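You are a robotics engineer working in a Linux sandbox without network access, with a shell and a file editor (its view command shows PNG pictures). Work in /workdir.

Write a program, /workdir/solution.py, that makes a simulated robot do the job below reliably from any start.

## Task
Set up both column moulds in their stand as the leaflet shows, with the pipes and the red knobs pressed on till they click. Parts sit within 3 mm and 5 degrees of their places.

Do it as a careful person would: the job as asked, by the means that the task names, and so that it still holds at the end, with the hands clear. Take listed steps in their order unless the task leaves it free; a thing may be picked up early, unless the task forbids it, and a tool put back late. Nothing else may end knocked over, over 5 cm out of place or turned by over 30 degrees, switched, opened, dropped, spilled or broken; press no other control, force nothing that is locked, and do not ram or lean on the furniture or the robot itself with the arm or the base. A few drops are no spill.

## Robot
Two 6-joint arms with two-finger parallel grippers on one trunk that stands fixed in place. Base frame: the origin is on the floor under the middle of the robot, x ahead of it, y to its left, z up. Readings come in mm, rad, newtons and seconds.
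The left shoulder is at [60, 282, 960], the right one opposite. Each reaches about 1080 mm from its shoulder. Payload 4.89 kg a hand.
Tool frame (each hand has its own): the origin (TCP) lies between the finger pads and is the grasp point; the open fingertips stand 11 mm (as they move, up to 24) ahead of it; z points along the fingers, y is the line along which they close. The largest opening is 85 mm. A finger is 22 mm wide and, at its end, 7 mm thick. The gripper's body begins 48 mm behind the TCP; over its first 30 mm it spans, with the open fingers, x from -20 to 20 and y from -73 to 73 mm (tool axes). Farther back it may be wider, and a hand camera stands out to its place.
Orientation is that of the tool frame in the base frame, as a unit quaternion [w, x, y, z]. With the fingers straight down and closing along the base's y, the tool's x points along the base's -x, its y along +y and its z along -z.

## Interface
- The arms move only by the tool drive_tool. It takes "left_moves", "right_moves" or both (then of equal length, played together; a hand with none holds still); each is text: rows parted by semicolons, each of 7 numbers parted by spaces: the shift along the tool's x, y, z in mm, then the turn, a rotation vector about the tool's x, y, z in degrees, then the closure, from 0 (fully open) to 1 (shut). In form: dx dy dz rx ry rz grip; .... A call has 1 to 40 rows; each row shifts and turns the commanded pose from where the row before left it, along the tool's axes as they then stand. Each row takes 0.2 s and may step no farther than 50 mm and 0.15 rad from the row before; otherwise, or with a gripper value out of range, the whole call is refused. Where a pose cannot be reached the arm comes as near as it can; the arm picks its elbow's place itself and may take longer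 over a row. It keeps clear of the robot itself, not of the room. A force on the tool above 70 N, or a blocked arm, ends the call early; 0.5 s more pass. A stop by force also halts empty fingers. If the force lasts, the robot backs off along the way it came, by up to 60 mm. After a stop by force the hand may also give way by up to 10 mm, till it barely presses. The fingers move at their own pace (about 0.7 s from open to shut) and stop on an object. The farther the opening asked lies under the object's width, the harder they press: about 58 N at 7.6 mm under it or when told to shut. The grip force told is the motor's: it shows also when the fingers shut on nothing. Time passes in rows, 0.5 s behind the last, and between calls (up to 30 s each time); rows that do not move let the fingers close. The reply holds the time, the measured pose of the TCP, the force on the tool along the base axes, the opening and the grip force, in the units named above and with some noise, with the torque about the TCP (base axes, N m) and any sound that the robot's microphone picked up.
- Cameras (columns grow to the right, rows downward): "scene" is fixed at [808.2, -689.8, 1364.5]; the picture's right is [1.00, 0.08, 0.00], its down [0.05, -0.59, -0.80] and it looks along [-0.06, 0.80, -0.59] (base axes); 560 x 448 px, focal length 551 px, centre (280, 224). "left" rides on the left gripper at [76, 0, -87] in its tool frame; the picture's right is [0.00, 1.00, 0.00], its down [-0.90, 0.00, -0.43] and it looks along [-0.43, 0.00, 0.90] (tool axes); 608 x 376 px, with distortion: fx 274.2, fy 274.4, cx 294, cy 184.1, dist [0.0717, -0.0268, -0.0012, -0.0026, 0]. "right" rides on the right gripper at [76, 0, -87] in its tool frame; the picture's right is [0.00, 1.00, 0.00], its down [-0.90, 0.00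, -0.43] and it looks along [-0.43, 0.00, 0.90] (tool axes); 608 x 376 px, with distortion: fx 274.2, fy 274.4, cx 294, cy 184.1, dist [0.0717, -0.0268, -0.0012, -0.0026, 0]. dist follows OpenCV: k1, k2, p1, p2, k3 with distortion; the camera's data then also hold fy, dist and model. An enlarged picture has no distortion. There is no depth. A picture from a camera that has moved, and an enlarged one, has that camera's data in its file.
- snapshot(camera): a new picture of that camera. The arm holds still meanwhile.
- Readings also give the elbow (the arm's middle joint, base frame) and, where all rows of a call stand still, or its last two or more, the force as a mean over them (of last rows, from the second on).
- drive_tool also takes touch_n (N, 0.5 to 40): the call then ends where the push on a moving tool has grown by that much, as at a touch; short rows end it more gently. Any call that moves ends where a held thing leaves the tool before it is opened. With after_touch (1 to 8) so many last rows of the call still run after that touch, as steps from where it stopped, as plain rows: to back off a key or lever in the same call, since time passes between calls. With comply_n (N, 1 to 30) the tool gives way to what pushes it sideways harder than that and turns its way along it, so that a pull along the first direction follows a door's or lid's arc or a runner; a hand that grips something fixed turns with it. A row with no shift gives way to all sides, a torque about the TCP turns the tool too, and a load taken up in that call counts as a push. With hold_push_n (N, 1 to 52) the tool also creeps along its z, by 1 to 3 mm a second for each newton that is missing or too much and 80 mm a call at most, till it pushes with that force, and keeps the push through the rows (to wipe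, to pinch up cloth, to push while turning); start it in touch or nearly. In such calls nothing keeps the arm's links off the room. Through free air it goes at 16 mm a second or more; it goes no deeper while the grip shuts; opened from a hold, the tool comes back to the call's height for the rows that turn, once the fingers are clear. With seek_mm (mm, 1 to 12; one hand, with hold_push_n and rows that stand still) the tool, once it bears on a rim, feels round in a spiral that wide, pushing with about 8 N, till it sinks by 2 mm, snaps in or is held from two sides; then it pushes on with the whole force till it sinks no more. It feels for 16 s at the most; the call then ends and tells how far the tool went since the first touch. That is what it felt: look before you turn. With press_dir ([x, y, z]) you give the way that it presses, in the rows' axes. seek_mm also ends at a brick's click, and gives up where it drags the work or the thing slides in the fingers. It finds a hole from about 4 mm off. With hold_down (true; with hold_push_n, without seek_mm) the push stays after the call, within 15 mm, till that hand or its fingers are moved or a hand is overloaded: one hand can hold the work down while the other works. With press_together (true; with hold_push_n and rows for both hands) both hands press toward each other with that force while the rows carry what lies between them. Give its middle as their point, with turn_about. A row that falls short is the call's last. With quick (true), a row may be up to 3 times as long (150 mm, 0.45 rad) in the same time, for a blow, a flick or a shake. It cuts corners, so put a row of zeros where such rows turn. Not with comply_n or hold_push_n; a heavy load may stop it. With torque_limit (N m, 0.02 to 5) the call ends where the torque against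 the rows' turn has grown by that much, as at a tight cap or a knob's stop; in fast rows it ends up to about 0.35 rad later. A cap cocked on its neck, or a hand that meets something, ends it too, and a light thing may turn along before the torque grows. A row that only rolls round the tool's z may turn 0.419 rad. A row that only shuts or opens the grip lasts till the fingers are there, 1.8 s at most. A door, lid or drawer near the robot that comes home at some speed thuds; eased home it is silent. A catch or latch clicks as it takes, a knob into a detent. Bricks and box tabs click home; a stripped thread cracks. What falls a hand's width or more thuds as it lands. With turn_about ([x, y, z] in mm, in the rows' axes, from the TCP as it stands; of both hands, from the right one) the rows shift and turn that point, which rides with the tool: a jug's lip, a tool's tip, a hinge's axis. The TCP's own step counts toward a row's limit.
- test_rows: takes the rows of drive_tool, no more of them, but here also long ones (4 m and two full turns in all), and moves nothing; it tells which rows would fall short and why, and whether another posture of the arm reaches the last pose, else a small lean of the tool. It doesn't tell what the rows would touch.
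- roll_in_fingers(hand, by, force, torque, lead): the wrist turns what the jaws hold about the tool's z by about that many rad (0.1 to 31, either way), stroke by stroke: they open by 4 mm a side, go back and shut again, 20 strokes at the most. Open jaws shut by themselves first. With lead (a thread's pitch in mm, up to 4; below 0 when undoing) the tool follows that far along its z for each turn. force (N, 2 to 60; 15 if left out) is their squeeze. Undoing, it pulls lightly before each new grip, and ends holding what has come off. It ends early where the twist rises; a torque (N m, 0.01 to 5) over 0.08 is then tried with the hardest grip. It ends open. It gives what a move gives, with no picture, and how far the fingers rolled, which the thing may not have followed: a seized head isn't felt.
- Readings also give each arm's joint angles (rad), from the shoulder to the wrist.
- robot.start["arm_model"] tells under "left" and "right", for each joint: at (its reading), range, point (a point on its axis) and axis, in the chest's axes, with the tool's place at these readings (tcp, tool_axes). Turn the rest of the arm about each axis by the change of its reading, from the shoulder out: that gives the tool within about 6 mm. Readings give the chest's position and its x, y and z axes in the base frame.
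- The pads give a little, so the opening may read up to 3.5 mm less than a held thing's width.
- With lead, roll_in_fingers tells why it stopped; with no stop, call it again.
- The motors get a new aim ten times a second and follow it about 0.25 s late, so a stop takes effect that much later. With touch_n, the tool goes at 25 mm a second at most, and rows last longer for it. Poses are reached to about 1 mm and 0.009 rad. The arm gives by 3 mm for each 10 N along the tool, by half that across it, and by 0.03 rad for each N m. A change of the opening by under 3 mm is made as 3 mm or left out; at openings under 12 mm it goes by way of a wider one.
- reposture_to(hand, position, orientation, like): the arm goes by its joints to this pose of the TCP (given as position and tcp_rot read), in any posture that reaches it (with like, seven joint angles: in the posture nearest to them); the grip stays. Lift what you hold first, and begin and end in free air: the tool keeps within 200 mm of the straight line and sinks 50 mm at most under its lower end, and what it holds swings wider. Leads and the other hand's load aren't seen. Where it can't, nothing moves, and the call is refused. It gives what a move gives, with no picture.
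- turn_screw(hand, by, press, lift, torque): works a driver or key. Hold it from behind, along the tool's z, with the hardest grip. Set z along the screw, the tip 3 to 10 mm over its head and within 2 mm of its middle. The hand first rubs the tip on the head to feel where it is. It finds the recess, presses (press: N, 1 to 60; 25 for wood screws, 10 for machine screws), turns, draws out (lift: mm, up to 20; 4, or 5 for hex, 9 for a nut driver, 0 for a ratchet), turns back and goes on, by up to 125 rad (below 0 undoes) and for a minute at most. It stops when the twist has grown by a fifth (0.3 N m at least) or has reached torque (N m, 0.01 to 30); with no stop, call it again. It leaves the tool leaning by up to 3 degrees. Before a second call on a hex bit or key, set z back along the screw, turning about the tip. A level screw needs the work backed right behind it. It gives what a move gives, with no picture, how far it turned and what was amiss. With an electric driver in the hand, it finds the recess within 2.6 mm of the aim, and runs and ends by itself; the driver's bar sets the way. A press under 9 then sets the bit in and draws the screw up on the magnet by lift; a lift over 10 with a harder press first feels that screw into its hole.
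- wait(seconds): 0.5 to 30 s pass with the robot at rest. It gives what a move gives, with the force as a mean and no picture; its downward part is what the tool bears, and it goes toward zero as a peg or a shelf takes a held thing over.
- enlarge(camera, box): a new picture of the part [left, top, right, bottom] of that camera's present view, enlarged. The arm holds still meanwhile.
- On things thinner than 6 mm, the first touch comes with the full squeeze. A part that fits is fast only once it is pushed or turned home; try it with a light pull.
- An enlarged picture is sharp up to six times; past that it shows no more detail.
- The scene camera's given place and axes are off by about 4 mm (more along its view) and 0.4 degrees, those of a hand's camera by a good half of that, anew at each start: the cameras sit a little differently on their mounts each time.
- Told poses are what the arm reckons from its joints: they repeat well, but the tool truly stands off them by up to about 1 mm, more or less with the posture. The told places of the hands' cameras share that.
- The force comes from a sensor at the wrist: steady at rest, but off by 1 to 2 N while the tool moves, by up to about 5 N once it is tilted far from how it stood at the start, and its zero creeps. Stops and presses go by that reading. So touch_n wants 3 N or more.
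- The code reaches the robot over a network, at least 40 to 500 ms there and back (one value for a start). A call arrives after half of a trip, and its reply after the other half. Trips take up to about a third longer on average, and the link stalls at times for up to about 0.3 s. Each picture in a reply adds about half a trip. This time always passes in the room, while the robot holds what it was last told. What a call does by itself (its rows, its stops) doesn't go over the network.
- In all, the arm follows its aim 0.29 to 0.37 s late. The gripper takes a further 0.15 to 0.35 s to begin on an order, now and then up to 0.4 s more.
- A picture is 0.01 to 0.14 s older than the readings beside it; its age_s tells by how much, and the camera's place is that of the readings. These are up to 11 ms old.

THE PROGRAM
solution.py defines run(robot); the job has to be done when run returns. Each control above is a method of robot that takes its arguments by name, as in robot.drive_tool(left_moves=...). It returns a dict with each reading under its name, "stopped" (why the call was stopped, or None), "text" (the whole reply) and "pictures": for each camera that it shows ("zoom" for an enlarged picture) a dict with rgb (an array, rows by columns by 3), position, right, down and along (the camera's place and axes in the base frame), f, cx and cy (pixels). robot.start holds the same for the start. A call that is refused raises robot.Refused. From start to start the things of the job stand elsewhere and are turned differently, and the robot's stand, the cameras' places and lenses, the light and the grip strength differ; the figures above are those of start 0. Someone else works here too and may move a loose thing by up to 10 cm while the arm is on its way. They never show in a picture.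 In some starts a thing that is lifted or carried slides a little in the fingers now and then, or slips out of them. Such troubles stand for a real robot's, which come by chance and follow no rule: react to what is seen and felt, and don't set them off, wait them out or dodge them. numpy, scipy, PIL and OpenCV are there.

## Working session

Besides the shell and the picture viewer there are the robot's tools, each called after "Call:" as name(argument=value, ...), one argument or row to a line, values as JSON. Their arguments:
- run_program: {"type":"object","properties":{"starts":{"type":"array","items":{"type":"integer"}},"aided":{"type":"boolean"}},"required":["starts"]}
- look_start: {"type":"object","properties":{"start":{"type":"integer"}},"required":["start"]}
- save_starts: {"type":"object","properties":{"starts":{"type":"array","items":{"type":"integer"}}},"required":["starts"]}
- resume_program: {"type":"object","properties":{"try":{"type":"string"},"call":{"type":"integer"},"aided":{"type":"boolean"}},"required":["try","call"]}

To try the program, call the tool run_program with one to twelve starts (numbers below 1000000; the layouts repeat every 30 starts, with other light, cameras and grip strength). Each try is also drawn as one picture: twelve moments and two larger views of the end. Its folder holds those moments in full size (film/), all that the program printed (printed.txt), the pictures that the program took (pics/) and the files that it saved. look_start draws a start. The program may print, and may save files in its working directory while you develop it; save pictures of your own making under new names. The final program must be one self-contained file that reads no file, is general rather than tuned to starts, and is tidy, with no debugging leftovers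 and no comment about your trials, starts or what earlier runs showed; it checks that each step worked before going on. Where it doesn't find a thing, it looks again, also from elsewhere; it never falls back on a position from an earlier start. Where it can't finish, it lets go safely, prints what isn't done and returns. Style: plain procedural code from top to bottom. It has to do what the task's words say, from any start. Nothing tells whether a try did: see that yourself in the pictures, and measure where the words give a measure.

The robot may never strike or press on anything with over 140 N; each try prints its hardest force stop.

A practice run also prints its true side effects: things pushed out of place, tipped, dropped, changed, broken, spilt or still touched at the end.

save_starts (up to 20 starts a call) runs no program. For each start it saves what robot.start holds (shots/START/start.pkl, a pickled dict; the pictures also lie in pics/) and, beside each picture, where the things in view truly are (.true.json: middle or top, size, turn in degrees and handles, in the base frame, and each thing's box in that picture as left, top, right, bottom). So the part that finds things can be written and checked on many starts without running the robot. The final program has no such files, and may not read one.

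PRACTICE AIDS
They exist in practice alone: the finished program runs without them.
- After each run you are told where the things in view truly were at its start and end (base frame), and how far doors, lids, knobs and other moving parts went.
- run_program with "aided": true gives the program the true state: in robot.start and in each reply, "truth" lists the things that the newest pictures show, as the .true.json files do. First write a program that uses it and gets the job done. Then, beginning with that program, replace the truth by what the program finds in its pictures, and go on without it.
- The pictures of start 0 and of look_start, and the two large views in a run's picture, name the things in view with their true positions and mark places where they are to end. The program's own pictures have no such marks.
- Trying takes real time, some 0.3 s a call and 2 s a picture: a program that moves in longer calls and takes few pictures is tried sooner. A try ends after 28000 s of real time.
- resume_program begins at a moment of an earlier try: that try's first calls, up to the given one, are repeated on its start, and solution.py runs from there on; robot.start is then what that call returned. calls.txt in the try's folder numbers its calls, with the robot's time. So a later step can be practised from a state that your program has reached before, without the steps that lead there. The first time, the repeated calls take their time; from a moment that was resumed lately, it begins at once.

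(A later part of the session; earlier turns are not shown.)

```bash
cd /workdir; ls; wc -l src/*.py; cat build.sh
```

```text
__pycache__
build.sh
dataset.py
exp.py
lg.py
lib0.py
mont.py
off.py
pics
runs
shots
solution.py
src
start0
summ.py
t1.py
t10.py
t11.py
t12.py
t13.py
t14.py
t15.py
t16.py
t17.py
t18.py
t2.py
t3.py
t4.py
t5.py
t6.py
t7.py
t8.py
t9.py
tmp
tr.py
vw.py
  187 src/a_head.py
  110 src/b_motion.py
  548 src/c_vision.py
  238 src/d_plan.py
  541 src/e_job.py
   67 src/x_collect.py
  178 src/z_dbg.py
 1869 total
#!/bin/bash
# build.sh [dbg [DROPS [SEED]]]
cd /workdir
cat src/a_head.py src/b_motion.py src/c_vision.py src/d_plan.py src/e_job.py > solution.py
[ "$1" = dbg ] && sed "s/^DROPS, SEED, DROP_CHANCE = 0, 0,/DROPS, SEED, DROP_CHANCE = ${2:-0}, ${3:-0},/" src/z_dbg.py >> solution.py
python3 -m py_compile solution.py && python3 -m pyflakes solution.py 2>/dev/null | grep -v redefinition
wc -l solution.py
```

```bash
cd /workdir; cat src/a_head.py src/b_motion.py
```

```text
"""Set up two pull-through column moulds: cups, pipes, rods, lids and knobs, in that order.

Lengths are in mm, in the base frame. A pose is a pair (position, rotation matrix). A part's frame
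has its origin in the middle of its foot and z along its axis, as it stands in the finished mould.
"""
import cv2
import numpy as np
from scipy.optimize import least_squares
from scipy.spatial import cKDTree
from scipy.spatial.transform import Rotation

UP = np.array([0.0, 0.0, 1.0])
HANDS = ("left", "right")
OTHER = {"left": "right", "right": "left"}
SIDE = {"left": 1.0, "right": -1.0}

# The robot: arm lengths, the hand camera in the tool frame, the fingertips' lead by opening.
UPPER_ARM, FOREARM, WRIST_ASIDE, WRIST_LINK, WRIST_TO_TCP = 425.0, 392.0, 135.0, 100.0, 242.0
CAMERA_AT = np.array([76.0, 0.0, -87.0])
CAMERA_AXES = Rotation.from_euler("y", 25.5, degrees=True).as_matrix()[[1, 0, 2]] * [[1], [-1], [1]]
AIM = np.array([-np.sin(np.radians(13)), 0.0, np.cos(np.radians(13))])
TRUNK_FRONT, TRUNK_HALF_WIDTH, ROLL_LIMIT, PARK_HEIGHT = 150.0, 330.0, 168.0, 1130.0
FULL_OPENING = 85.0
TIP_LEAD = ([0, 25, 40, 55, 70, 85], [24.2, 23.8, 22.6, 20.3, 16.6, 11.3])

# The things. A profile runs up the outside as (radius, height). A ring is an edge on an end face:
# (radius, height, how steeply it must be seen, below 0 from underneath). A core is a cylinder
# (radius, from, to) that lies within the part's outside.
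ORDER = ("cup", "pipe", "rod", "lid", "knob")
PROFILE = {
    "cup": [(0, 0), (28.2, 0), (29, 1), (29, 25), (0, 25)],
    "pipe": [(0, 0), (25, 0), (25, 110), (0, 110)],
    "rod": [(0, 0), (21, 0), (21, 4), (3, 4), (3, 154), (2.2, 155), (0, 155)],
    "lid": [(0, 0), (21, 0), (22, 1.5), (22, 7), (28, 7), (28, 17), (27.2, 18), (0, 18)],
    "knob": [(0, 0), (7.8, 0), (12, 5), (11.9, 18.2), (10.7, 20.8), (8.5, 22), (0, 22)],
}
RINGS = {
    "cup": [(26.9, 25, 0.25)],
    "pipe": [(23, 110, 0.25), (23, 0, -0.25)],
    "rod": [],
    "lid": [(21.4, 18, 0.25), (8.5, 11.8, 0.6), (3.7, 11.8, 0.6), (18, 0, -0.25), (8.5, 1, -0.25), (6, 1, -0.25)],
    "knob": [(12, 5, -1.5), (7.8, 0, -0.6), (5, 0, -0.25), (3.2, 2.2, -1.2)],
}
CORES = {"cup": [(29, 1, 25)], "pipe": [(25, 0, 110)], "rod": [(21, 0, 4), (3, 4, 154)],
         "lid": [(21, 0, 7), (28, 7, 17)], "knob": [(7.8, 0, 5), (11.8, 5, 18.5)]}
RADIUS = {kind: max(r for r, _ in PROFILE[kind]) for kind in ORDER}
LENGTH = {kind: max(h for _, h in PROFILE[kind]) for kind in ORDER}
# In the mould: the height of a part's foot over the stand's top, and how deep it goes into what takes it.
SEAT = {"cup": -12.0, "pipe": -8.0, "rod": -8.0, "lid": 95.0, "knob": 135.0}
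TAKEN_BY = {"cup": (), "pipe": ("cup",), "rod": ("pipe",), "lid": ("pipe", "rod"), "knob": ("rod", "lid")}
ENTRY = {"cup": 12.0, "pipe": 21.0, "rod": 110.0, "lid": 7.0, "knob": 12.0}
# In the hand: the width between the pads, and grips as (height on the axis, the fingertips' reach past it).
WIDTH = {"cup": 58.0, "pipe": 50.0, "rod": 6.0, "lid": 56.0, "knob": 24.0}
GRIPS = {"cup": [(19, 4.5), (21, 2), (12.5, 4)], "pipe": [(80, 14), (93, 14), (93, 5), (66, 10)],
         "rod": [(140, 12), (140, 5), (80, 10), (80, 4), (45, 8), (110, 3), (25, 4)], "lid": [(12, 6), (12, 3), (14, 1)],
         "knob": [(12, 7), (12, 3.5), (13, 0.5)]}
# Heights over the stand's top at which a dropped part may lodge.
LEDGES = {"cup": (4,), "pipe": (8,), "rod": (6, 102), "lid": (6, 100), "knob": (4, 111, 135)}
STAND_TOP, STAND_HALF, HOLE_APART, HOLE_RADIUS = 20.0, (100.0, 50.0), 104.0, 29.8
BOARD, BOARD_HALF = 9.0, 100.0
LEAFLET_HALF, LEAFLET_SLOPE, LEAFLET_DEPTH = (153.0, 210.0), 60.0, 193.0
NOMINAL_TABLE = 740.0
APPROACH, PUT_HOVER = 45.0, 40.0
CLICKING, PRESS_FORCES = ("pipe", "knob"), (15, 24, 32, 39, 45, 51)
SURE = {"cup": 0.5, "pipe": 0.42, "rod": 0.55, "lid": 0.5, "knob": 0.5}
SAMPLES = 14
RANDOM = np.random.default_rng(0)

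state = {}


# ---------------------------------------------------------------- geometry

def unit(v):
    return v / (np.linalg.norm(v, axis=-1, keepdims=True) + 1e-12)


def turn(rotvec):
    return Rotation.from_rotvec(rotvec).as_matrix()


def spin(degrees):
    return turn(UP * np.radians(degrees))


def rotvec(R):
    return Rotation.from_matrix(R).as_rotvec()


def angle(a, b):
    return np.degrees(np.arccos(np.clip(unit(a) @ unit(b), -1, 1)))


def swing(a, b):
    """The smallest rotation that takes direction a to direction b."""
    axis = np.cross(unit(a), unit(b))
    if np.linalg.norm(axis) < 1e-9:
        axis = np.cross(a, [0.0, 1.0, 0.0] if abs(unit(a)[1]) < 0.9 else UP)
    return turn(unit(axis) * np.radians(angle(a, b)))


def ramp(x, low, high):
    return np.clip((x - low) / (high - low), 0, 1)


def circle(radius, count):
    angles = np.linspace(0, 2 * np.pi, count, endpoint=False)
    return radius * np.stack([np.cos(angles), np.sin(angles), 0 * angles], 1)


def fingers_down(yaw=0.0, tilt=0.0):
    """Tool orientation; a positive tilt lifts the camera's side."""
    return spin(yaw) @ np.diag([-1.0, 1.0, -1.0]) @ turn([0, np.radians(tilt), 0])


def level(v):
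    return np.asarray(v) * [1.0, 1.0, 0.0]


def apart(a, b):
    return np.linalg.norm(level(a - b), axis=-1)


def to_base(pose, points):
    return pose[0] + np.asarray(points) @ pose[1].T


def to_local(pose, points):
    return (points - pose[0]) @ pose[1]


def chained(outer, inner):
    return to_base(outer, inner[0]), outer[1] @ inner[1]


def inverse(pose):
    return -pose[0] @ pose[1], pose[1].T


def relative(outer, pose):
    return chained(inverse(outer), pose)


def heading_of(v):
    return np.degrees(np.arctan2(v[1], v[0]))


def at_height(pose, height):
    return level(pose[0]) + height * UP, pose[1]


def shifted(pose, by):
    return pose[0] + by, pose[1]


def between(a, b, share):
    return a[0] + share * (b[0] - a[0]), turn(share * rotvec(b[1] @ a[1].T)) @ a[1]


def steps_between(a, b, step, step_turn):
    count = max(np.linalg.norm(b[0] - a[0]) / step, np.linalg.norm(rotvec(b[1] @ a[1].T)) / step_turn, 1)
    count = int(np.ceil(count))
    return [between(a, b, (k + 1) / count) for k in range(count)]


def tip_lead(opening):
    return float(np.interp(opening, *TIP_LEAD))


def gripper_boxes(opening):
    """Low and high corners of the hand's boxes in the tool frame: eight for the fingers, then four for the body."""
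    y, tip = opening / 2, tip_lead(opening)
    halves = [((-11, y, tip - 38), (11, y + 7.5, tip)), ((-11, y, tip - 42), (11, y + 13, tip - 6)),
              ((-18, y * 0.6 + 5, -70), (18, y + 33, tip - 42)), ((-20, 0, -95), (20, y * 0.2 + 63, -55))]
    boxes = []
    for low, high in halves:
        boxes += [(low, high), ((low[0], -high[1], low[2]), (high[0], -low[1], high[2]))]
    boxes += [((-20, -42, -100), (20, 42, -48)), ((-39, -39, -240), (39, 39, -100)),
              ((-55, -19, -120), (-30, 19, -80)), ((38, -16, -126), (101, 16, -81))]
    return np.array(boxes, float)


def corners(boxes):
    return np.stack([np.stack([boxes[:, i, 0], boxes[:, j, 1], boxes[:, k, 2]], -1)
                     for i in (0, 1) for j in (0, 1) for k in (0, 1)], 1)


# ---------------------------------------------------------------- moving

def tool(hand):
    w, x, y, z = state["reading"][hand + "_tcp_rot"]
    return np.array(state["reading"][hand + "_position"], float), Rotation.from_quat([x, y, z, w]).as_matrix()


def opening(hand):
    return float(state["reading"][hand + "_opening"])


def note(reply):
    """Keep a reply's readings and any click that was heard."""
    if "left_position" in reply:
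        state["reading"] = reply
    sounds = [line for line in reply["text"].split("\n") if line.startswith("heard")]
    state["clicks"] += sum("snap" in line or "click" in line for line in sounds)
    return reply


def rows_for(hand, path, step, step_turn, pause=2):
    """Rows that lead through the path's poses, with still rows after each of them."""
    closure = np.clip(1 - state["asked"][hand] / FULL_OPENING, 0, 1)
    rows, last = [], state["aim"][hand]
    for goal in path:
        for pose in steps_between(last, goal, step, step_turn) + [goal] * pause:
            move = [*to_local(last, pose[0]), *np.degrees(rotvec(last[1].T @ pose[1])), closure]
            rows.append(" ".join(f"{value:.4f}" for value in move))
            last = pose
    return rows


def drive(hand, path, step=42.0, **options):
    """Move through the poses of a path. Returns None on arrival, else why the hand stopped."""
    rows = rows_for(hand, path, step, 0.14)
    for first in range(0, len(rows), 40):
        reply = note(state["robot"].drive_tool(**{hand + "_moves": ";".join(rows[first:first + 40])}, **options))
        if reply["stopped"]:
            break
    goal, now = path[-1], tool(hand)
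    short = np.linalg.norm(now[0] - goal[0]) > 3 or np.linalg.norm(rotvec(now[1] @ goal[1].T)) > 0.02
    if reply["stopped"] or short:
        state["aim"][hand] = now
        return reply["stopped"] or "fell short"
    state["aim"][hand] = between(goal, now, 0.25)
    return None


def settle(hand, goal):
    """Move to a pose near by as exactly as the arm can. False if something was in the way."""
    for _ in range(3):
        if drive(hand, [goal], step=3, touch_n=6) not in (None, "fell short"):
            return False
        if np.linalg.norm(tool(hand)[0] - goal[0]) < 0.7:
            break
        state["aim"][hand] = tool(hand)[0], state["aim"][hand][1]
    return True


def rise(hand, height):
    for _ in range(3):
        if tool(hand)[0][2] < height - 5:
            drive(hand, [at_height(state["aim"][hand], height)])


def stand_still(hand, count, **options):
    row = rows_for(hand, [state["aim"][hand]], 42.0, 0.14)[0]
    note(state["robot"].drive_tool(**{hand + "_moves": ";".join([row] * count)}, **options))


def set_opening(hand, width):
    width = float(np.clip(width, 0, FULL_OPENING))
    if width != state["asked"][hand]:
        state["asked"][hand] = width
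        stand_still(hand, 1)


def reaches(hand, path):
    """Ask the robot whether the arm can follow a path."""
    rows = rows_for(hand, path, 1000.0, 1.0, 0)
    try:
        return not note(state["robot"].test_rows(**{hand + "_moves": ";".join(rows)})).get(hand + " hand would fall short")
    except state["robot"].Refused:
        return False


def posture(hand, pose):
    """The arm's links as spheres (centre, radius) and its wrist's roll in degrees; None out of reach."""
    base, z = state["shoulder"][hand], pose[1][:, 2]
    wrist = pose[0] - WRIST_TO_TCP * z
    out = apart(wrist, base)
    if out < WRIST_ASIDE + 60:
        return None
    ahead = spin(SIDE[hand] * np.degrees(np.arcsin(WRIST_ASIDE / out))) @ unit(level(wrist - base))
    across = np.cross(UP, ahead)
    link = unit(np.cross(z, across))
    knee = wrist - WRIST_LINK * link
    forward, rise = (knee - base) @ ahead, knee[2] - base[2]
    span = np.hypot(forward, rise)
    if not 190 < span < UPPER_ARM + FOREARM - 8 or abs(z @ across) > 0.9:
        return None
    lift = np.arctan2(rise, forward) + np.arccos((UPPER_ARM ** 2 + span ** 2 - FOREARM ** 2) / (2 * UPPER_ARM * span))
    elbow = base + UPPER_ARM * (np.cos(lift) * ahead + np.sin(lift) * UP)
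    joint = knee + SIDE[hand] * WRIST_ASIDE * across
    spheres = [(*(wrist + 60 * z), 45), (*wrist, 62), (*knee, 62), (*joint, 62)]
    spheres += [(*(joint + share * (elbow - joint)), 52) for share in (0.2, 0.4, 0.6, 0.8, 1.0)]
    roll = np.degrees(np.arctan2(pose[1][:, 1] @ link, -pose[1][:, 0] @ link))
    return np.array(spheres), roll
```

```bash
cd /workdir; cat src/c_vision.py
```

```text
# ---------------------------------------------------------------- pictures

def make_view(hand, picture):
    axes = np.array([picture["right"], picture["down"], picture["along"]], float)
    return {"hand": hand, "rgb": np.asarray(picture["rgb"], np.float32), "at": np.array(picture["position"], float),
            "axes": Rotation.from_matrix(axes).as_matrix(), "f": picture["f"],
            "centre": np.array([picture["cx"], picture["cy"]]), "tool": tool(hand), "opening": opening(hand)}


def look(hand, point, radius):
    """An enlarged view from the hand's camera that shows so many mm above and below a point."""
    lens = state["robot"].start["pictures"][hand]
    height, width = lens["rgb"].shape[:2]
    x, y, z = CAMERA_AXES @ (to_local(tool(hand), point) - CAMERA_AT)
    scale = lens["f"] / max(z, 40.0)
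    half = np.array([width / height, 1.0]) * np.clip(radius * scale, height / 12, height / 2)
    middle = np.clip([lens["cx"] + x * scale, lens["cy"] + y * scale], half, [width, height] - half)
    box = [int(round(edge)) for edge in (*(middle - half), *(middle + half))]
    return make_view(hand, note(state["robot"].enlarge(camera=hand, box=box))["pictures"]["zoom"])


def camera(view):
    """The camera's place and axes, corrected for how it really sits on the hand."""
    mount = state["mount"][view["hand"]]
    return view["at"] + mount[:3] @ view["axes"], turn(mount[3:]) @ view["axes"]


def project(view, points):
    eye, axes = camera(view)
    local = (points - eye) @ axes.T
    depth = np.maximum(local[..., 2], 1e-3)
    return view["centre"] + view["f"] * local[..., :2] / depth[..., None], depth


def tints(rgb):
    logs = np.log(cv2.GaussianBlur(rgb, (0, 0), 0.7) + 20)
    return logs[..., 0] - logs[..., 2], logs[..., 1] - (logs[..., 0] + logs[..., 2]) / 2


def colour_cast(views):
    """How much too warm a camera's pictures are, judged by the blue mat."""
    warm = np.concatenate([tints(view["rgb"])[0][view["rgb"].max(2) < 235] for view in views])
    return float(np.median(warm[warm < -0.1]) + 0.30) if np.mean(warm < -0.1) > 0.05 else 0.0


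def likeness(view, kind):
    """How much each pixel looks like a kind of thing, from 0 to 1."""
    if kind not in view:
        warm, green = tints(view["rgb"])
        bright = cv2.GaussianBlur(view["rgb"].mean(2), (0, 0), 0.7)
        warm = warm - state["cast"][view["hand"]] * ramp(bright, 255, 230) * ramp(bright, 0, 60)
        plain = ramp(np.abs(green - 0.02), 0.13, 0.08)
        grey = plain * ramp(np.abs(warm), 0.17, 0.08)
        view[kind] = {
            "mat": lambda: plain * ramp(warm, -0.06, -0.15),
            "wood": lambda: plain * ramp(warm, 0.08, 0.2),
            "stand": lambda: plain * ramp(warm, 0.12, 0.32),
            "cup": lambda: np.maximum(grey * ramp(bright, 190, 130), ramp(bright, 35, 20)),
            "pipe": lambda: grey * ramp(bright, 30, 110),
            "leaflet": lambda: grey * ramp(bright, 80, 140),
            "rod": lambda: ramp(green, -0.06, -0.2) * ramp(warm + green, 0.0, -0.12),
            "lid": lambda: ramp(green - 0.06 * warm, 0.05, 0.12) * ramp(warm, 0.05, 0.15),
            "knob": lambda: ramp(green, -0.03, -0.1) * ramp(warm + green, 0.0, 0.1),
        }[kind]().astype(np.float32)
    return view[kind]


def slab(start, way, low, high):
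    """Where rays enter and leave the space between two parallel planes, as shares of their length."""
    way = np.where(np.abs(way) < 1e-9, 1e-9, way)
    a, b = (low - start) / way, (high - start) / way
    return np.minimum(a, b), np.maximum(a, b)


def behind_part(kind, pose, points, eye):
    start = to_local(pose, points)
    way = to_local(pose, eye) - start
    a, b = (way[:, :2] ** 2).sum(1) + 1e-9, (way[:, :2] * start[:, :2]).sum(1)
    covered = np.zeros(len(points), bool)
    for radius, low, high in CORES[kind]:
        square = b ** 2 - a * ((start[:, :2] ** 2).sum(1) - (radius - 0.3) ** 2)
        root = np.sqrt(np.maximum(square, 0))
        enter, leave = slab(start[:, 2], way[:, 2], low + 0.2, high - 0.2)
        covered |= np.maximum(np.maximum(enter, (-b - root) / a), 0) < np.minimum(np.minimum(leave, (-b + root) / a), 1)
    return covered


def leaflet_face(pose):
    rotation = pose[1] @ turn([0, -np.radians(LEAFLET_SLOPE), 0])
    return pose[0] + LEAFLET_HALF[0] * rotation[:, 0], rotation


def behind_hand_or_leaflet(view, points):
    eye = camera(view)[0]
    boxes = gripper_boxes(view["opening"])[:9]
    start = to_local(view["tool"], eye)
    way = (to_local(view["tool"], points) - start)[:, None]
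    enter, leave = slab(start, way, boxes[:, 0] - [2, 0, 2], boxes[:, 1] + [2, 0, 2])
    covered = (np.maximum(enter.max(2), 0) < np.minimum(leave.min(2), 1)).any(1)
    if state["leaflet"] is not None:
        face, half = leaflet_face(state["leaflet"]), np.array([*LEAFLET_HALF, 0]) + [5, 5, 2]
        start = to_local(face, eye)
        enter, leave = slab(start, to_local(face, points) - start, -half, half)
        covered |= np.maximum(enter.max(1), 0) < np.minimum(leave.min(1), 1)
    return covered


def in_sight(view, points, margin=4):
    pixels, depth = project(view, points)
    size = np.array(view["rgb"].shape[1::-1])
    return (pixels >= margin).all(1) & (pixels < size - margin).all(1) & (depth > 20) & ~behind_hand_or_leaflet(view, points)


# ---------------------------------------------------------------- outlines and their fit

def part_outline(kind, pose, eye):
    """A round part's edges as seen from an eye: points, tangents, outward ways, which are silhouette."""
    local_eye = to_local(pose, eye)
    frame = pose[0], pose[1] @ spin(heading_of(local_eye))
    away, above = np.hypot(*local_eye[:2]) + 1e-6, local_eye[2]
    profile = np.array(PROFILE[kind], float)
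    normals = unit(np.diff(profile, axis=0)[:, ::-1] * [1, -1])
    pieces = []

    def add(points, tangents, outward, silhouette):
        pieces.append(np.column_stack(np.broadcast_arrays(*points.T, *tangents.T, *outward.T, silhouette)))

    for k in range(1, len(profile) - 1):
        (radius, height), before, after = profile[k], normals[k - 1], normals[k]
        if before[0] * after[1] - before[1] * after[0] > 0:
            ring = circle(1.0, int(np.clip(radius * 2.4, 24, 60)))
            facing = [n[0] * (away * ring[:, 0] - radius) + n[1] * (above - height) > 0 for n in (before, after)]
            rim = facing[0] != facing[1]
            shown = rim | (facing[0] & (before @ after < 0.5))
            hidden_face = np.where(facing[0][:, None], after, before)
            outward = ring * hidden_face[:, :1] + UP * hidden_face[:, 1:]
            add((radius * ring + height * UP)[shown], np.cross(UP, ring)[shown], outward[shown], rim[shown])
        if after[0] > 0.1 and abs(limb := (radius + after[1] / after[0] * (height - above)) / away) < 1:
            run = profile[k + 1] - profile[k]
            count = int(np.hypot(*run) / 3)
            spots = profile[k] + np.outer((np.arange(count) + 0.5) / max(count, 1), run)
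            for side in (1, -1):
                way = np.array([limb, side * np.sqrt(1 - limb ** 2), 0])
                add(spots[:, :1] * way + spots[:, 1:] * UP, run[0] * way + run[1] * UP, way, True)
    outer = sum(len(piece) for piece in pieces)
    for radius, height, steepness in RINGS[kind]:
        if (above - height) / steepness > away:
            ring = circle(1.0, int(np.clip(radius * 2.4, 20, 60)))
            add(radius * ring + height * UP, np.cross(UP, ring), ring, False)
    table = np.vstack(pieces)
    points, tangents, outward = to_base(frame, table[:, :3]), table[:, 3:6] @ frame[1].T, table[:, 6:9] @ frame[1].T
    shown = ~behind_part(kind, pose, points, eye) | (np.arange(len(table)) >= outer)
    beside = points + unit(outward - unit(points - eye) * (outward * unit(points - eye)).sum(1, keepdims=True))
    silhouette = (table[:, 9] > 0) & ~behind_part(kind, pose, beside, 2 * beside - eye)
    return points[shown], tangents[shown], outward[shown], silhouette[shown]


def flat_outline(kind, pose):
    """The same for the stand's top with its holes, and for the leaflet's face."""
    points, outward, half = [], [], STAND_HALF
    if kind == "stand":
        points += [circle(HOLE_RADIUS, 60) + [side * HOLE_APART / 2, 0, 0] for side in (1, -1)]
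        outward += [-circle(1.0, 60)] * 2
    else:
        pose, half = leaflet_face(pose), LEAFLET_HALF
    for way in circle(1.0, 4):
        points.append((way + np.outer(np.linspace(-0.9, 0.9, 20), np.cross(UP, way))) * [*half, 0])
        outward.append(np.tile(way, (20, 1)))
    outward = np.vstack(outward) @ pose[1].T
    return to_base(pose, np.vstack(points)), np.cross(pose[1][:, 2], outward), outward, np.ones(len(outward), bool)


def edge_lines(kind, pose, view, reach, covers):
    """Short lines across a thing's expected edges, and the picture's colours along them."""
    eye, axes = camera(view)
    points, tangents, outward, silhouette = part_outline(kind, pose, eye) if kind in ORDER else flat_outline(kind, pose)
    shown = in_sight(view, points) & (points[:, 2] > state["table"] - 12)
    for cover in covers:
        shown &= ~behind_part(*cover, points, eye)
    if not shown.any():
        return None
    points, silhouette = points[shown], silhouette[shown]
    across = unit(np.cross(tangents[shown], points - eye))
    across *= np.where((across * outward[shown]).sum(1) < 0, -1, 1)[:, None]
    pixel = np.linalg.norm(points - eye, axis=1).mean() / view["f"]
    step = max(reach, 5 * pixel) / SAMPLES
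    offsets = step * np.arange(-SAMPLES, SAMPLES + 1)
    grid = project(view, points[:, None] + offsets[:, None] * across[:, None])[0].astype(np.float32)
    colours, like = (cv2.remap(image, grid[..., 0], grid[..., 1], cv2.INTER_LINEAR, borderMode=cv2.BORDER_REPLICATE)
                     for image in (view["rgb"], likeness(view, kind)))
    if kind == "rod":
        silhouette = silhouette & (to_local(pose, points)[:, 2] < 3.1)
    return {"points": points, "across": across, "silhouette": silhouette, "colours": colours, "like": like,
            "step": np.full(len(points), step), "pixel": np.full(len(points), pixel)}


def gather_lines(kind, pose, views, reach, covers=()):
    found = [lines for view in views if (lines := edge_lines(kind, pose, view, reach, covers))]
    return {key: np.concatenate([lines[key] for lines in found]) for key in found[0]} if found else None


def responses(lines):
    """Along each line: how much the thing's colour ends there, and how sharply any colour changes."""
    like, colours = lines["like"], lines["colours"]
    ends = -cv2.filter2D(like, -1, np.sign(np.arange(-4, 5, dtype=np.float32))[None] / 4, borderType=cv2.BORDER_REPLICATE)
    change = cv2.filter2D(colours, -1, np.array([[-1, -1.5, 0, 1.5, 1]], np.float32) / 2.5, borderType=cv2.BORDER_REPLICATE)
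    change = np.linalg.norm(change, axis=2) / (colours.mean((1, 2)) + 40)[:, None]
    return ends * lines["silhouette"][:, None], change


def nearest_edges(lines, expected, width):
    """For each line the place in mm and the strength, 0 to 1, of the edge that fits best."""
    ends, change = responses(lines)
    left, middle, right = change[:, :-2], change[:, 1:-1], change[:, 2:]
    peak = (middle >= left) & (middle > right)
    finer = np.where(peak, (left - right) / np.minimum(2 * (left + right - 2 * middle), -1e-9), 0)
    places = (np.arange(1 - SAMPLES, SAMPLES) + finer) * lines["step"][:, None]
    strength = peak * middle ** 2 / (middle ** 2 + 0.12 ** 2) * ramp(middle / (change.max(1, keepdims=True) + 1e-9), 0.1, 0.5)
    strength *= ramp(ends[:, 1:-1], -0.6, -0.1)
    best = (strength * np.exp(-0.5 * ((places - expected[:, None]) / width[:, None]) ** 2)).argmax(1)
    rows = np.arange(len(best))
    return places[rows, best], strength[rows, best]


def middle_of(kind, pose):
    return to_base(pose, UP * LENGTH.get(kind, 0) / 2)


def moved(kind, pose, change):
    middle, rotation = middle_of(kind, pose), turn(change[3:])
    return middle + change[:3] + rotation @ (pose[0] - middle), rotation @ pose[1]


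def freedom(shift, degrees, axes=np.eye(3)):
    """How far a pose may be off along and about three axes, as the columns of a 6 x 6 matrix."""
    return np.kron(np.eye(2), axes) * np.concatenate([np.broadcast_to(shift, 3), np.radians(np.broadcast_to(degrees, 3))])


def leverage(kind, pose, lines, spread):
    return np.hstack([lines["across"], np.cross(lines["points"] - middle_of(kind, pose), lines["across"])]) @ spread


def search(kind, pose, views, spread, stages, covers=()):
    """Move a pose, by sampling, to where its outline bounds the thing's colour and lies on edges."""
    total, score = np.zeros(6), -1.0
    for reach in stages:
        now = moved(kind, pose, spread @ total)
        lines = gather_lines(kind, now, views, reach, covers)
        if lines is None or len(lines["step"]) < 20:
            return pose, -1.0
        lines = {key: value[::1 + len(value) // 260] for key, value in lines.items()}
        ends, change = responses(lines)
        table = ends * min(reach / 8, 1) + 0.5 * change ** 2 / (change ** 2 + 0.25 ** 2)
        table[:, [0, -1]] = 0
        table = (table - 0.15 * ~lines["silhouette"][:, None]) / max(lines["silhouette"].mean(), 0.5)
        lever = leverage(kind, now, lines, spread) / lines["step"][:, None]
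        mean = np.zeros(6)
        root = np.linalg.cholesky(np.linalg.inv(np.eye(6) + lever.T @ lever / len(lever) / (0.25 * SAMPLES) ** 2))
        for _ in range(5):
            tries = np.vstack([mean, mean + RANDOM.standard_normal((120, 6)) @ root.T])
            places = np.clip(tries @ lever.T + SAMPLES + 0.5, 0, 2 * SAMPLES).astype(int)
            scores = table[np.arange(len(table)), places].mean(1) - 0.008 * ((total + tries) ** 2).sum(1)
            elite = tries[np.argsort(-scores)[:15]]
            mean, score = elite.mean(0), scores.max()
            root = np.linalg.cholesky(0.7 * np.cov(elite.T) + 0.3 * root @ root.T + 1e-10 * np.eye(6))
        total = total + mean
    return moved(kind, pose, spread @ total), float(score)


def polish(kind, pose, views, spread, covers=()):
    """Least squares on the edges next to a pose's outline. Also gives the share of it that lies on edges."""
    total, support = np.zeros(6), 0.0
    for width in (2.0, 1.2, 0.8):
        now = moved(kind, pose, spread @ total)
        lines = gather_lines(kind, now, views, 2.5, covers)
        if lines is None or len(lines["step"]) < 20:
            return pose, 0.0
        lever, noise = leverage(kind, now, lines, spread), np.maximum(0.7 * lines["pixel"], 0.3)
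        change = np.zeros(6)
        for _ in range(3):
            places, strength = nearest_edges(lines, lever @ change, 1.5 * width * noise)
            weight = strength / (1 + ((places - lever @ change) / (width * noise)) ** 2) ** 2 / noise ** 2 / 8
            change = np.linalg.solve(np.eye(6) + (lever.T * weight) @ lever, (lever.T * weight) @ places - total)
        support = float(np.mean(strength * np.exp(-0.5 * ((places - lever @ change) / (1.5 * noise)) ** 2)))
        total = total + change
    return moved(kind, pose, spread @ total), support


def fit(kind, pose, views, spread, reach, covers=()):
    """A thing's pose near a guess that is up to `reach` mm off, and how well the views bear it out."""
    stages = [r for r in (24, 14, 14, 8, 4, 2.5) if r <= max(2 * reach, 4)]
    return polish(kind, search(kind, pose, views, spread, stages, covers)[0], views, spread, covers)


# ---------------------------------------------------------------- finding things

def ground_map(views, kind, height, middle, half, cell):
    """A kind's likeness on a level plane (rows along y), and how many eyes see each cell."""
    count = int(2 * half / cell) + 1
    corner = np.array([middle[0] - half, middle[1] - half, height])
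    total, seen, eyes = np.zeros((count, count), np.float32), np.zeros((count, count), np.float32), {}
    for view in views:
        eye, axes = camera(view)
        lens = np.array([[view["f"], 0, view["centre"][0]], [0, view["f"], view["centre"][1]], [0, 0, 1]])
        warp = lens @ axes @ np.column_stack([[cell, 0, 0], [0, cell, 0], corner - eye])
        if view.get("masked") is not state["leaflet"] or "open" not in view:
            rows, columns = np.mgrid[3:view["rgb"].shape[0]:6, 3:view["rgb"].shape[1]:6]
            rays = np.stack([columns, rows, 0 * rows + 1], -1).reshape(-1, 3) @ np.linalg.inv(lens).T @ axes
            ends = eye + rays * ((state["table"] - eye[2]) / np.minimum(rays[:, 2], -1e-3))[:, None]
            free = ~behind_hand_or_leaflet(view, ends) & (unit(rays)[:, 2] < -0.4)
            free = cv2.erode(free.reshape(rows.shape).astype(np.float32), np.ones((3, 3)))
            view["open"], view["masked"] = cv2.resize(free, view["rgb"].shape[1::-1]), state["leaflet"]
        like, free = (cv2.warpPerspective(image, warp, (count, count), flags=cv2.INTER_LINEAR | cv2.WARP_INVERSE_MAP)
                      for image in (likeness(view, kind), view["open"]))
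        total, seen = total + like * free, seen + free
        key = tuple(np.round(eye / 20))
        eyes[key] = np.maximum(eyes.get(key, 0), free)
    return total / np.maximum(seen, 1e-3), sum(eyes.values()), corner


def matches(views, kind, height, middle, half, cell, shape, size, headings, count):
    """The places and headings where a shape (+1 inside, -1 round it) fits a kind's ground map best."""
    like, eyes, corner = ground_map(views, kind, height, middle, half, cell)
    known = (eyes > 0.5).astype(np.float32)
    y, x = np.mgrid[-size:size + cell:cell, -size:size + cell:cell]
    best, best_heading = np.full(like.shape, -1.0), np.zeros(like.shape)
    for heading in headings:
        c, s = np.cos(np.radians(heading)), np.sin(np.radians(heading))
        signs, score = shape(c * x + s * y, c * y - s * x), 0
        for sign in (1, -1):
            kernel = (signs == sign) / np.sum(signs == sign)
            score = score + sign * cv2.filter2D(like * known, -1, kernel) / np.maximum(cv2.filter2D(known, -1, kernel), 0.7)
        best_heading[score > best] = heading
        best = np.maximum(best, score)
    best[eyes < 1.5] = -1
    found = []
    for _ in range(count):
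        row, column = np.unravel_index(best.argmax(), best.shape)
        found.append((corner + [column * cell, row * cell, 0], best_heading[row, column], best[row, column]))
        cv2.circle(best, (int(column), int(row)), int(24 / cell), -1.0, -1)
    return found


def oblong(x, y, half_x, half_y, band):
    return 2 * ((abs(x) < half_x) & (abs(y) < half_y)) - 1 * ((abs(x) < half_x + band) & (abs(y) < half_y + band))


def stand_shape(x, y):
    return np.where(np.hypot(abs(x) - HOLE_APART / 2, y) < HOLE_RADIUS, -1, oblong(x, y, *STAND_HALF, 8))


def leaflet_shape(x, y):
    return oblong(x - 25, y, 25, LEAFLET_HALF[1], 22) * (x < 50) * ((x < 25) | (abs(y) < LEAFLET_HALF[1]))


def find_stand(views, middle, half):
    best, best_support = None, 0.45
    for place, heading, score in matches(views, "stand", state["table"] + STAND_TOP, middle, half, 3, stand_shape, 123,
                                         range(0, 180, 5), 3):
        pose, support = fit("stand", (place, spin(heading)), views, freedom([8, 8, 8], [0, 0, 4]), 8)
        if score > 0.4 and support > best_support:
            best, best_support = pose, support
    return best


def find_leaflet(views):
    """The middle of the leaflet's lower edge, with x toward its back; it faces the stand."""
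    stand, spread = state["stand"][0], freedom([12, 12, 1], [0, 0, 3])
    found = matches(views, "leaflet", state["table"], stand, 520, 4, leaflet_shape, 240, range(-90, 91, 3), 60)
    guesses = [(place, spin(heading)) for place, heading, score in found if score > 0.3]
    fits = [search("leaflet", pose, views, spread, (36, 20, 10)) for pose in guesses if to_local(pose, stand)[0] < -50]
    pose, score = max(fits, key=lambda found: found[1], default=(None, 0.0))
    if score < 0.25:
        return None
    fits = [search("leaflet", (to_base(pose, [0, aside, 0]), pose[1]), views, spread, (20, 10)) for aside in (-40, -20, 0, 20, 40)]
    return max(fits, key=lambda found: found[1])[0]


def find_board(views, near):
    place, heading, score = matches(views, "wood", state["table"] + BOARD, near, 300, 2,
                                    lambda x, y: oblong(x, y, BOARD_HALF, BOARD_HALF, 14), 164, range(0, 90, 2), 1)[0]
    return (place, spin(heading)) if score > 0.3 else None


def calibrate(hand, views):
    """Adjust the camera's mount and the stand's pose till views from several sides agree."""
    start, numbers = at_height(state["stand"], state["table"] + STAND_TOP), np.zeros(9)
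    spread = np.array([2.5, 2.5, 2.5, 0.005, 0.005, 0.005, 20, 20, 0.2])

    def apply(values):
        values = values * spread
        state["mount"][hand] = values[:6]
        return start[0] + [*values[6:8], 0], turn(UP * values[8]) @ start[1]

    sightings = []
    for view in views:
        pose, support = fit("stand", state["stand"], [view], freedom(4, [0.5, 0.5, 2]), 7)
        lines = gather_lines("stand", pose, [view], 2.5)
        if support > 0.4:
            places, strength = nearest_edges(lines, 0 * lines["step"], 0 * lines["step"] + 0.6)
            good = (strength > 0.5) & (abs(places) < 0.8)
            points, across = lines["points"][good], lines["across"][good]
            seen = project(view, points + places[good, None] * across)[0]
            normal = unit(project(view, points + across)[0] - project(view, points)[0])
            sightings.append((view, to_local(pose, points), seen, normal * lines["pixel"][good, None]))

    def misfit(values):
        pose = apply(values)
        return np.concatenate([values] + [((project(view, to_base(pose, points))[0] - seen) * normal).sum(1) / 1.5
                                          for view, points, seen, normal in sightings])

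    if len(sightings) < 3:
        return False
    state["stand"] = apply(least_squares(misfit, numbers).x)
    return True


def lowest(kind, pose):
    profile, axis = np.array(PROFILE[kind]), pose[1][:, 2]
    return pose[0][2] + np.min(profile[:, 1] * axis[2] - profile[:, 0] * np.hypot(*axis[:2]))


def resting(kind, place, axis, floor):
    """A part on a floor with its middle, or a rod with its disc, over a place."""
    pose = level(place - axis * (0 if kind == "rod" else LENGTH[kind] / 2)), swing(UP, axis)
    return at_height(pose, floor - lowest(kind, pose))


def attitudes(kind, heading):
    """The ways a part's axis may point when it is at rest."""
    if kind == "pipe":
        return [UP if heading is None else spin(heading)[:, 0]]
    slopes = {"rod": [-0.12], "knob": [0.1, -0.7, 0.8]}.get(kind, [0.0])
    return [UP] + [-UP] * (kind != "rod") + [unit(way + slope * UP) for way in circle(1.0, 12) for slope in slopes]


def seeds(kind, views, middle, half, floor):
    """Guesses at parts of a kind: place, heading (of a lying pipe) and score."""
    radius = RADIUS[kind]
    height = floor + {"rod": 4, "pipe": 45}.get(kind, LENGTH[kind] / 2)
    found = [(place, None, score) for place, _, score in matches(
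        views, kind, height, middle, half, 2, lambda x, y: 2 * (np.hypot(x, y) < radius) - 1 * (np.hypot(x, y) < radius + 16),
        radius + 17 - (radius + 17) % 2, [0], 4)]
    if kind == "pipe":
        found += matches(views, kind, floor + radius, middle, half, 3, lambda x, y: oblong(x, y, 55, 25, 12), 78,
                         range(0, 180, 10), 4)
    return [seed for seed in found if seed[2] > {"rod": 0.1, "lid": 0.15}.get(kind, 0.25)]


def merit(kind, pose, views, covers=()):
    """About 1 where a pose's outline bounds the part's colour and lies on edges, under 0.4 where not."""
    wide, close = (gather_lines(kind, pose, views, reach, covers) for reach in (8, 2.5))
    if wide is None or wide["silhouette"].sum() < 12:
        return 0.0
    outer, noise = wide["silhouette"], np.maximum(close["pixel"], 0.3 if kind == "knob" else 0.45)
    places, strength = nearest_edges(close, 0 * noise, noise)
    on_edge = strength * np.exp(-0.5 * (places / noise) ** 2)
    inner = np.sum(on_edge[~outer] - (0.5 if kind == "knob" else 0.3)) / max(outer.sum(), np.sum(~outer))
    return float(0.5 * responses(wide)[0][outer, SAMPLES].mean() + 0.5 * on_edge[outer].mean() + 0.4 * inner)


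def shaft_shown(disc, ways, views):
    """For directions from a rod's disc: how clearly, from 0 to 1, all views show a thin bar there."""
    points, scores = disc + ways[:, None] * np.linspace(35, 145, 12)[:, None], []
    for view in views:
        sight = disc - camera(view)[0]
        image = cv2.GaussianBlur(np.log(view["rgb"] + 20), (0, 0), max(view["f"] / np.linalg.norm(sight), 0.6))
        across = unit(np.cross(ways, sight))[:, None]
        grids = [project(view, points + aside * across)[0].astype(np.float32) for aside in (-6, 0, 6)]
        left, middle, right = (cv2.remap(image, grid, None, cv2.INTER_LINEAR) for grid in grids)
        step = np.minimum(*(np.linalg.norm(middle - side, axis=2) for side in (left, right)))
        scores.append(ramp(step - np.linalg.norm(left - right, axis=2) / 2, 0, 0.25).mean(1))
    return (np.min(scores, 0) + np.mean(scores, 0)) / 2


def shaft_way(disc, views):
    """The likeliest direction of a rod's shaft, out of many spread evenly round its disc."""
    count = np.arange(24000)
    rising = 1 - 1.45 * (count + 0.5) / len(count)
    around = np.pi * (3 - np.sqrt(5)) * count
    ways = np.column_stack([np.sqrt(1 - rising ** 2) * np.cos(around), np.sqrt(1 - rising ** 2) * np.sin(around), rising])
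    ways = ways[disc[2] + ways[:, 2] * LENGTH["rod"] > state["table"] - 4]
    return ways[shaft_shown(disc, ways, views).argmax()]


def turned_over(kind, pose, views, covers=()):
    """The fit of a part that fills the same room the other way up: (merit, pose)."""
    _, low, high = CORES[kind][-1]
    pose = fit(kind, (to_base(pose, (low + high) * UP), pose[1] * [1, -1, -1]), views, freedom(2, 4), 2, covers)[0]
    return merit(kind, pose, views, covers), pose


def best_attitude(kind, views, place, heading, floor):
    """The best of several guesses at one part, fitted: (merit, pose)."""
    guesses = [resting(kind, place, axis, floor) for axis in attitudes(kind, heading)]
    spread = freedom([8, 8, 6], [4, 4, 12] if kind == "pipe" and heading is None else 12)
    rough = [search(kind, pose, views, spread, (14, 10)) for pose in (guesses[:1] if kind == "knob" else guesses)]
    best = max(rough, key=lambda found: found[1])[0]
    if kind == "knob":
        starts = [shifted(pose, middle_of(kind, best) - middle_of(kind, pose)) for pose in guesses]
    elif kind == "rod":
        disc, way = to_base(best, 2 * UP), shaft_way(to_base(best, 2 * UP), views)
        starts = [rough[0][0], best, (disc - 2 * way, swing(UP, way))]
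    else:
        starts = [pose for pose, _ in rough[:2] + sorted(rough[2:], key=lambda found: -found[1])[:3]]
    plumbed = [moved(kind, pose, np.array([0, 0, 0, *rotvec(swing(pose[1][:, 2], UP * pose[1][2, 2]))]))
               for pose in starts if abs(pose[1][2, 2]) > 0.95]
    fits = [(-1.0, best)]
    for poses, spread, bonus in ((starts, freedom(2, 15) if kind == "knob" else spread, 0.0), (plumbed, freedom(5, 0.3), 0.02)):
        for pose in poses:
            pose = fit(kind, pose, views, spread, 2 if kind == "knob" else 4)[0]
            if lowest(kind, pose) > state["table"] - 5 and abs(lowest(kind, pose) - floor) < 26:
                shaft = shaft_shown(to_base(pose, 2 * UP), pose[1].T[2:], views)[0] - 0.4 if kind == "rod" else 0.0
                fits.append((merit(kind, pose, views) + bonus + 0.03 * (pose[1][2, 2] > 0.8) + 0.4 * shaft, pose))
    best = max(fits, key=lambda found: found[0])
    if kind in ("cup", "lid") and best[0] > SURE[kind] - 0.1:
        for lean in circle(0.35, 6):
            pose = fit(kind, moved(kind, best[1], np.array([0, 0, 0, *lean])), views, freedom(3, 10), 2)[0]
            fits.append((merit(kind, pose, views), pose))
        best = max(fits, key=lambda found: found[0])
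        return max(best, turned_over(kind, best[1], views), key=lambda found: found[0])
    return best


def overlapping(kind, a, b):
    along = np.outer(np.linspace(0.1, 0.9, 9), UP * LENGTH[kind])
    gaps = np.linalg.norm(to_base(a, along)[:, None] - to_base(b, along), axis=2)
    return gaps.min() < (1.5 * RADIUS[kind] if kind != "rod" else 6) or np.linalg.norm(a[0] - b[0]) < RADIUS[kind]


def find_parts(kind, views, middle, half, floors=None):
    """The poses of the loose parts of a kind that the views show at about the floors' heights, the surest first."""
    found = []
    for floor in floors or [state["table"] + BOARD / 2]:
        for place, heading, _ in seeds(kind, views, middle, half, floor):
            sharpest = {}
            for view in sorted(views, key=lambda view: np.linalg.norm(view["at"] - place) / view["f"]):
                if in_sight(view, place + circle(RADIUS[kind], 6)).mean() > 0.8:
                    sharpest.setdefault(tuple(np.round(view["at"] / 20)), view)
            if len(sharpest) > 1:
                found.append(best_attitude(kind, list(sharpest.values())[:3], place, heading, floor))
    parts, fitted = [], [pose for other, pose in fitted_parts() if other == kind]
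    for value, pose in sorted(found, key=lambda part: -part[0]):
        in_hole = any(apart(pose[0], hole(column)) < 20 for column in (0, 1)) and lowest(kind, pose) < state["table"] + 5
        if value > SURE[kind] and not in_hole and not any(overlapping(kind, pose, other) for other in parts + fitted):
            parts.append(pose)
    return parts
```

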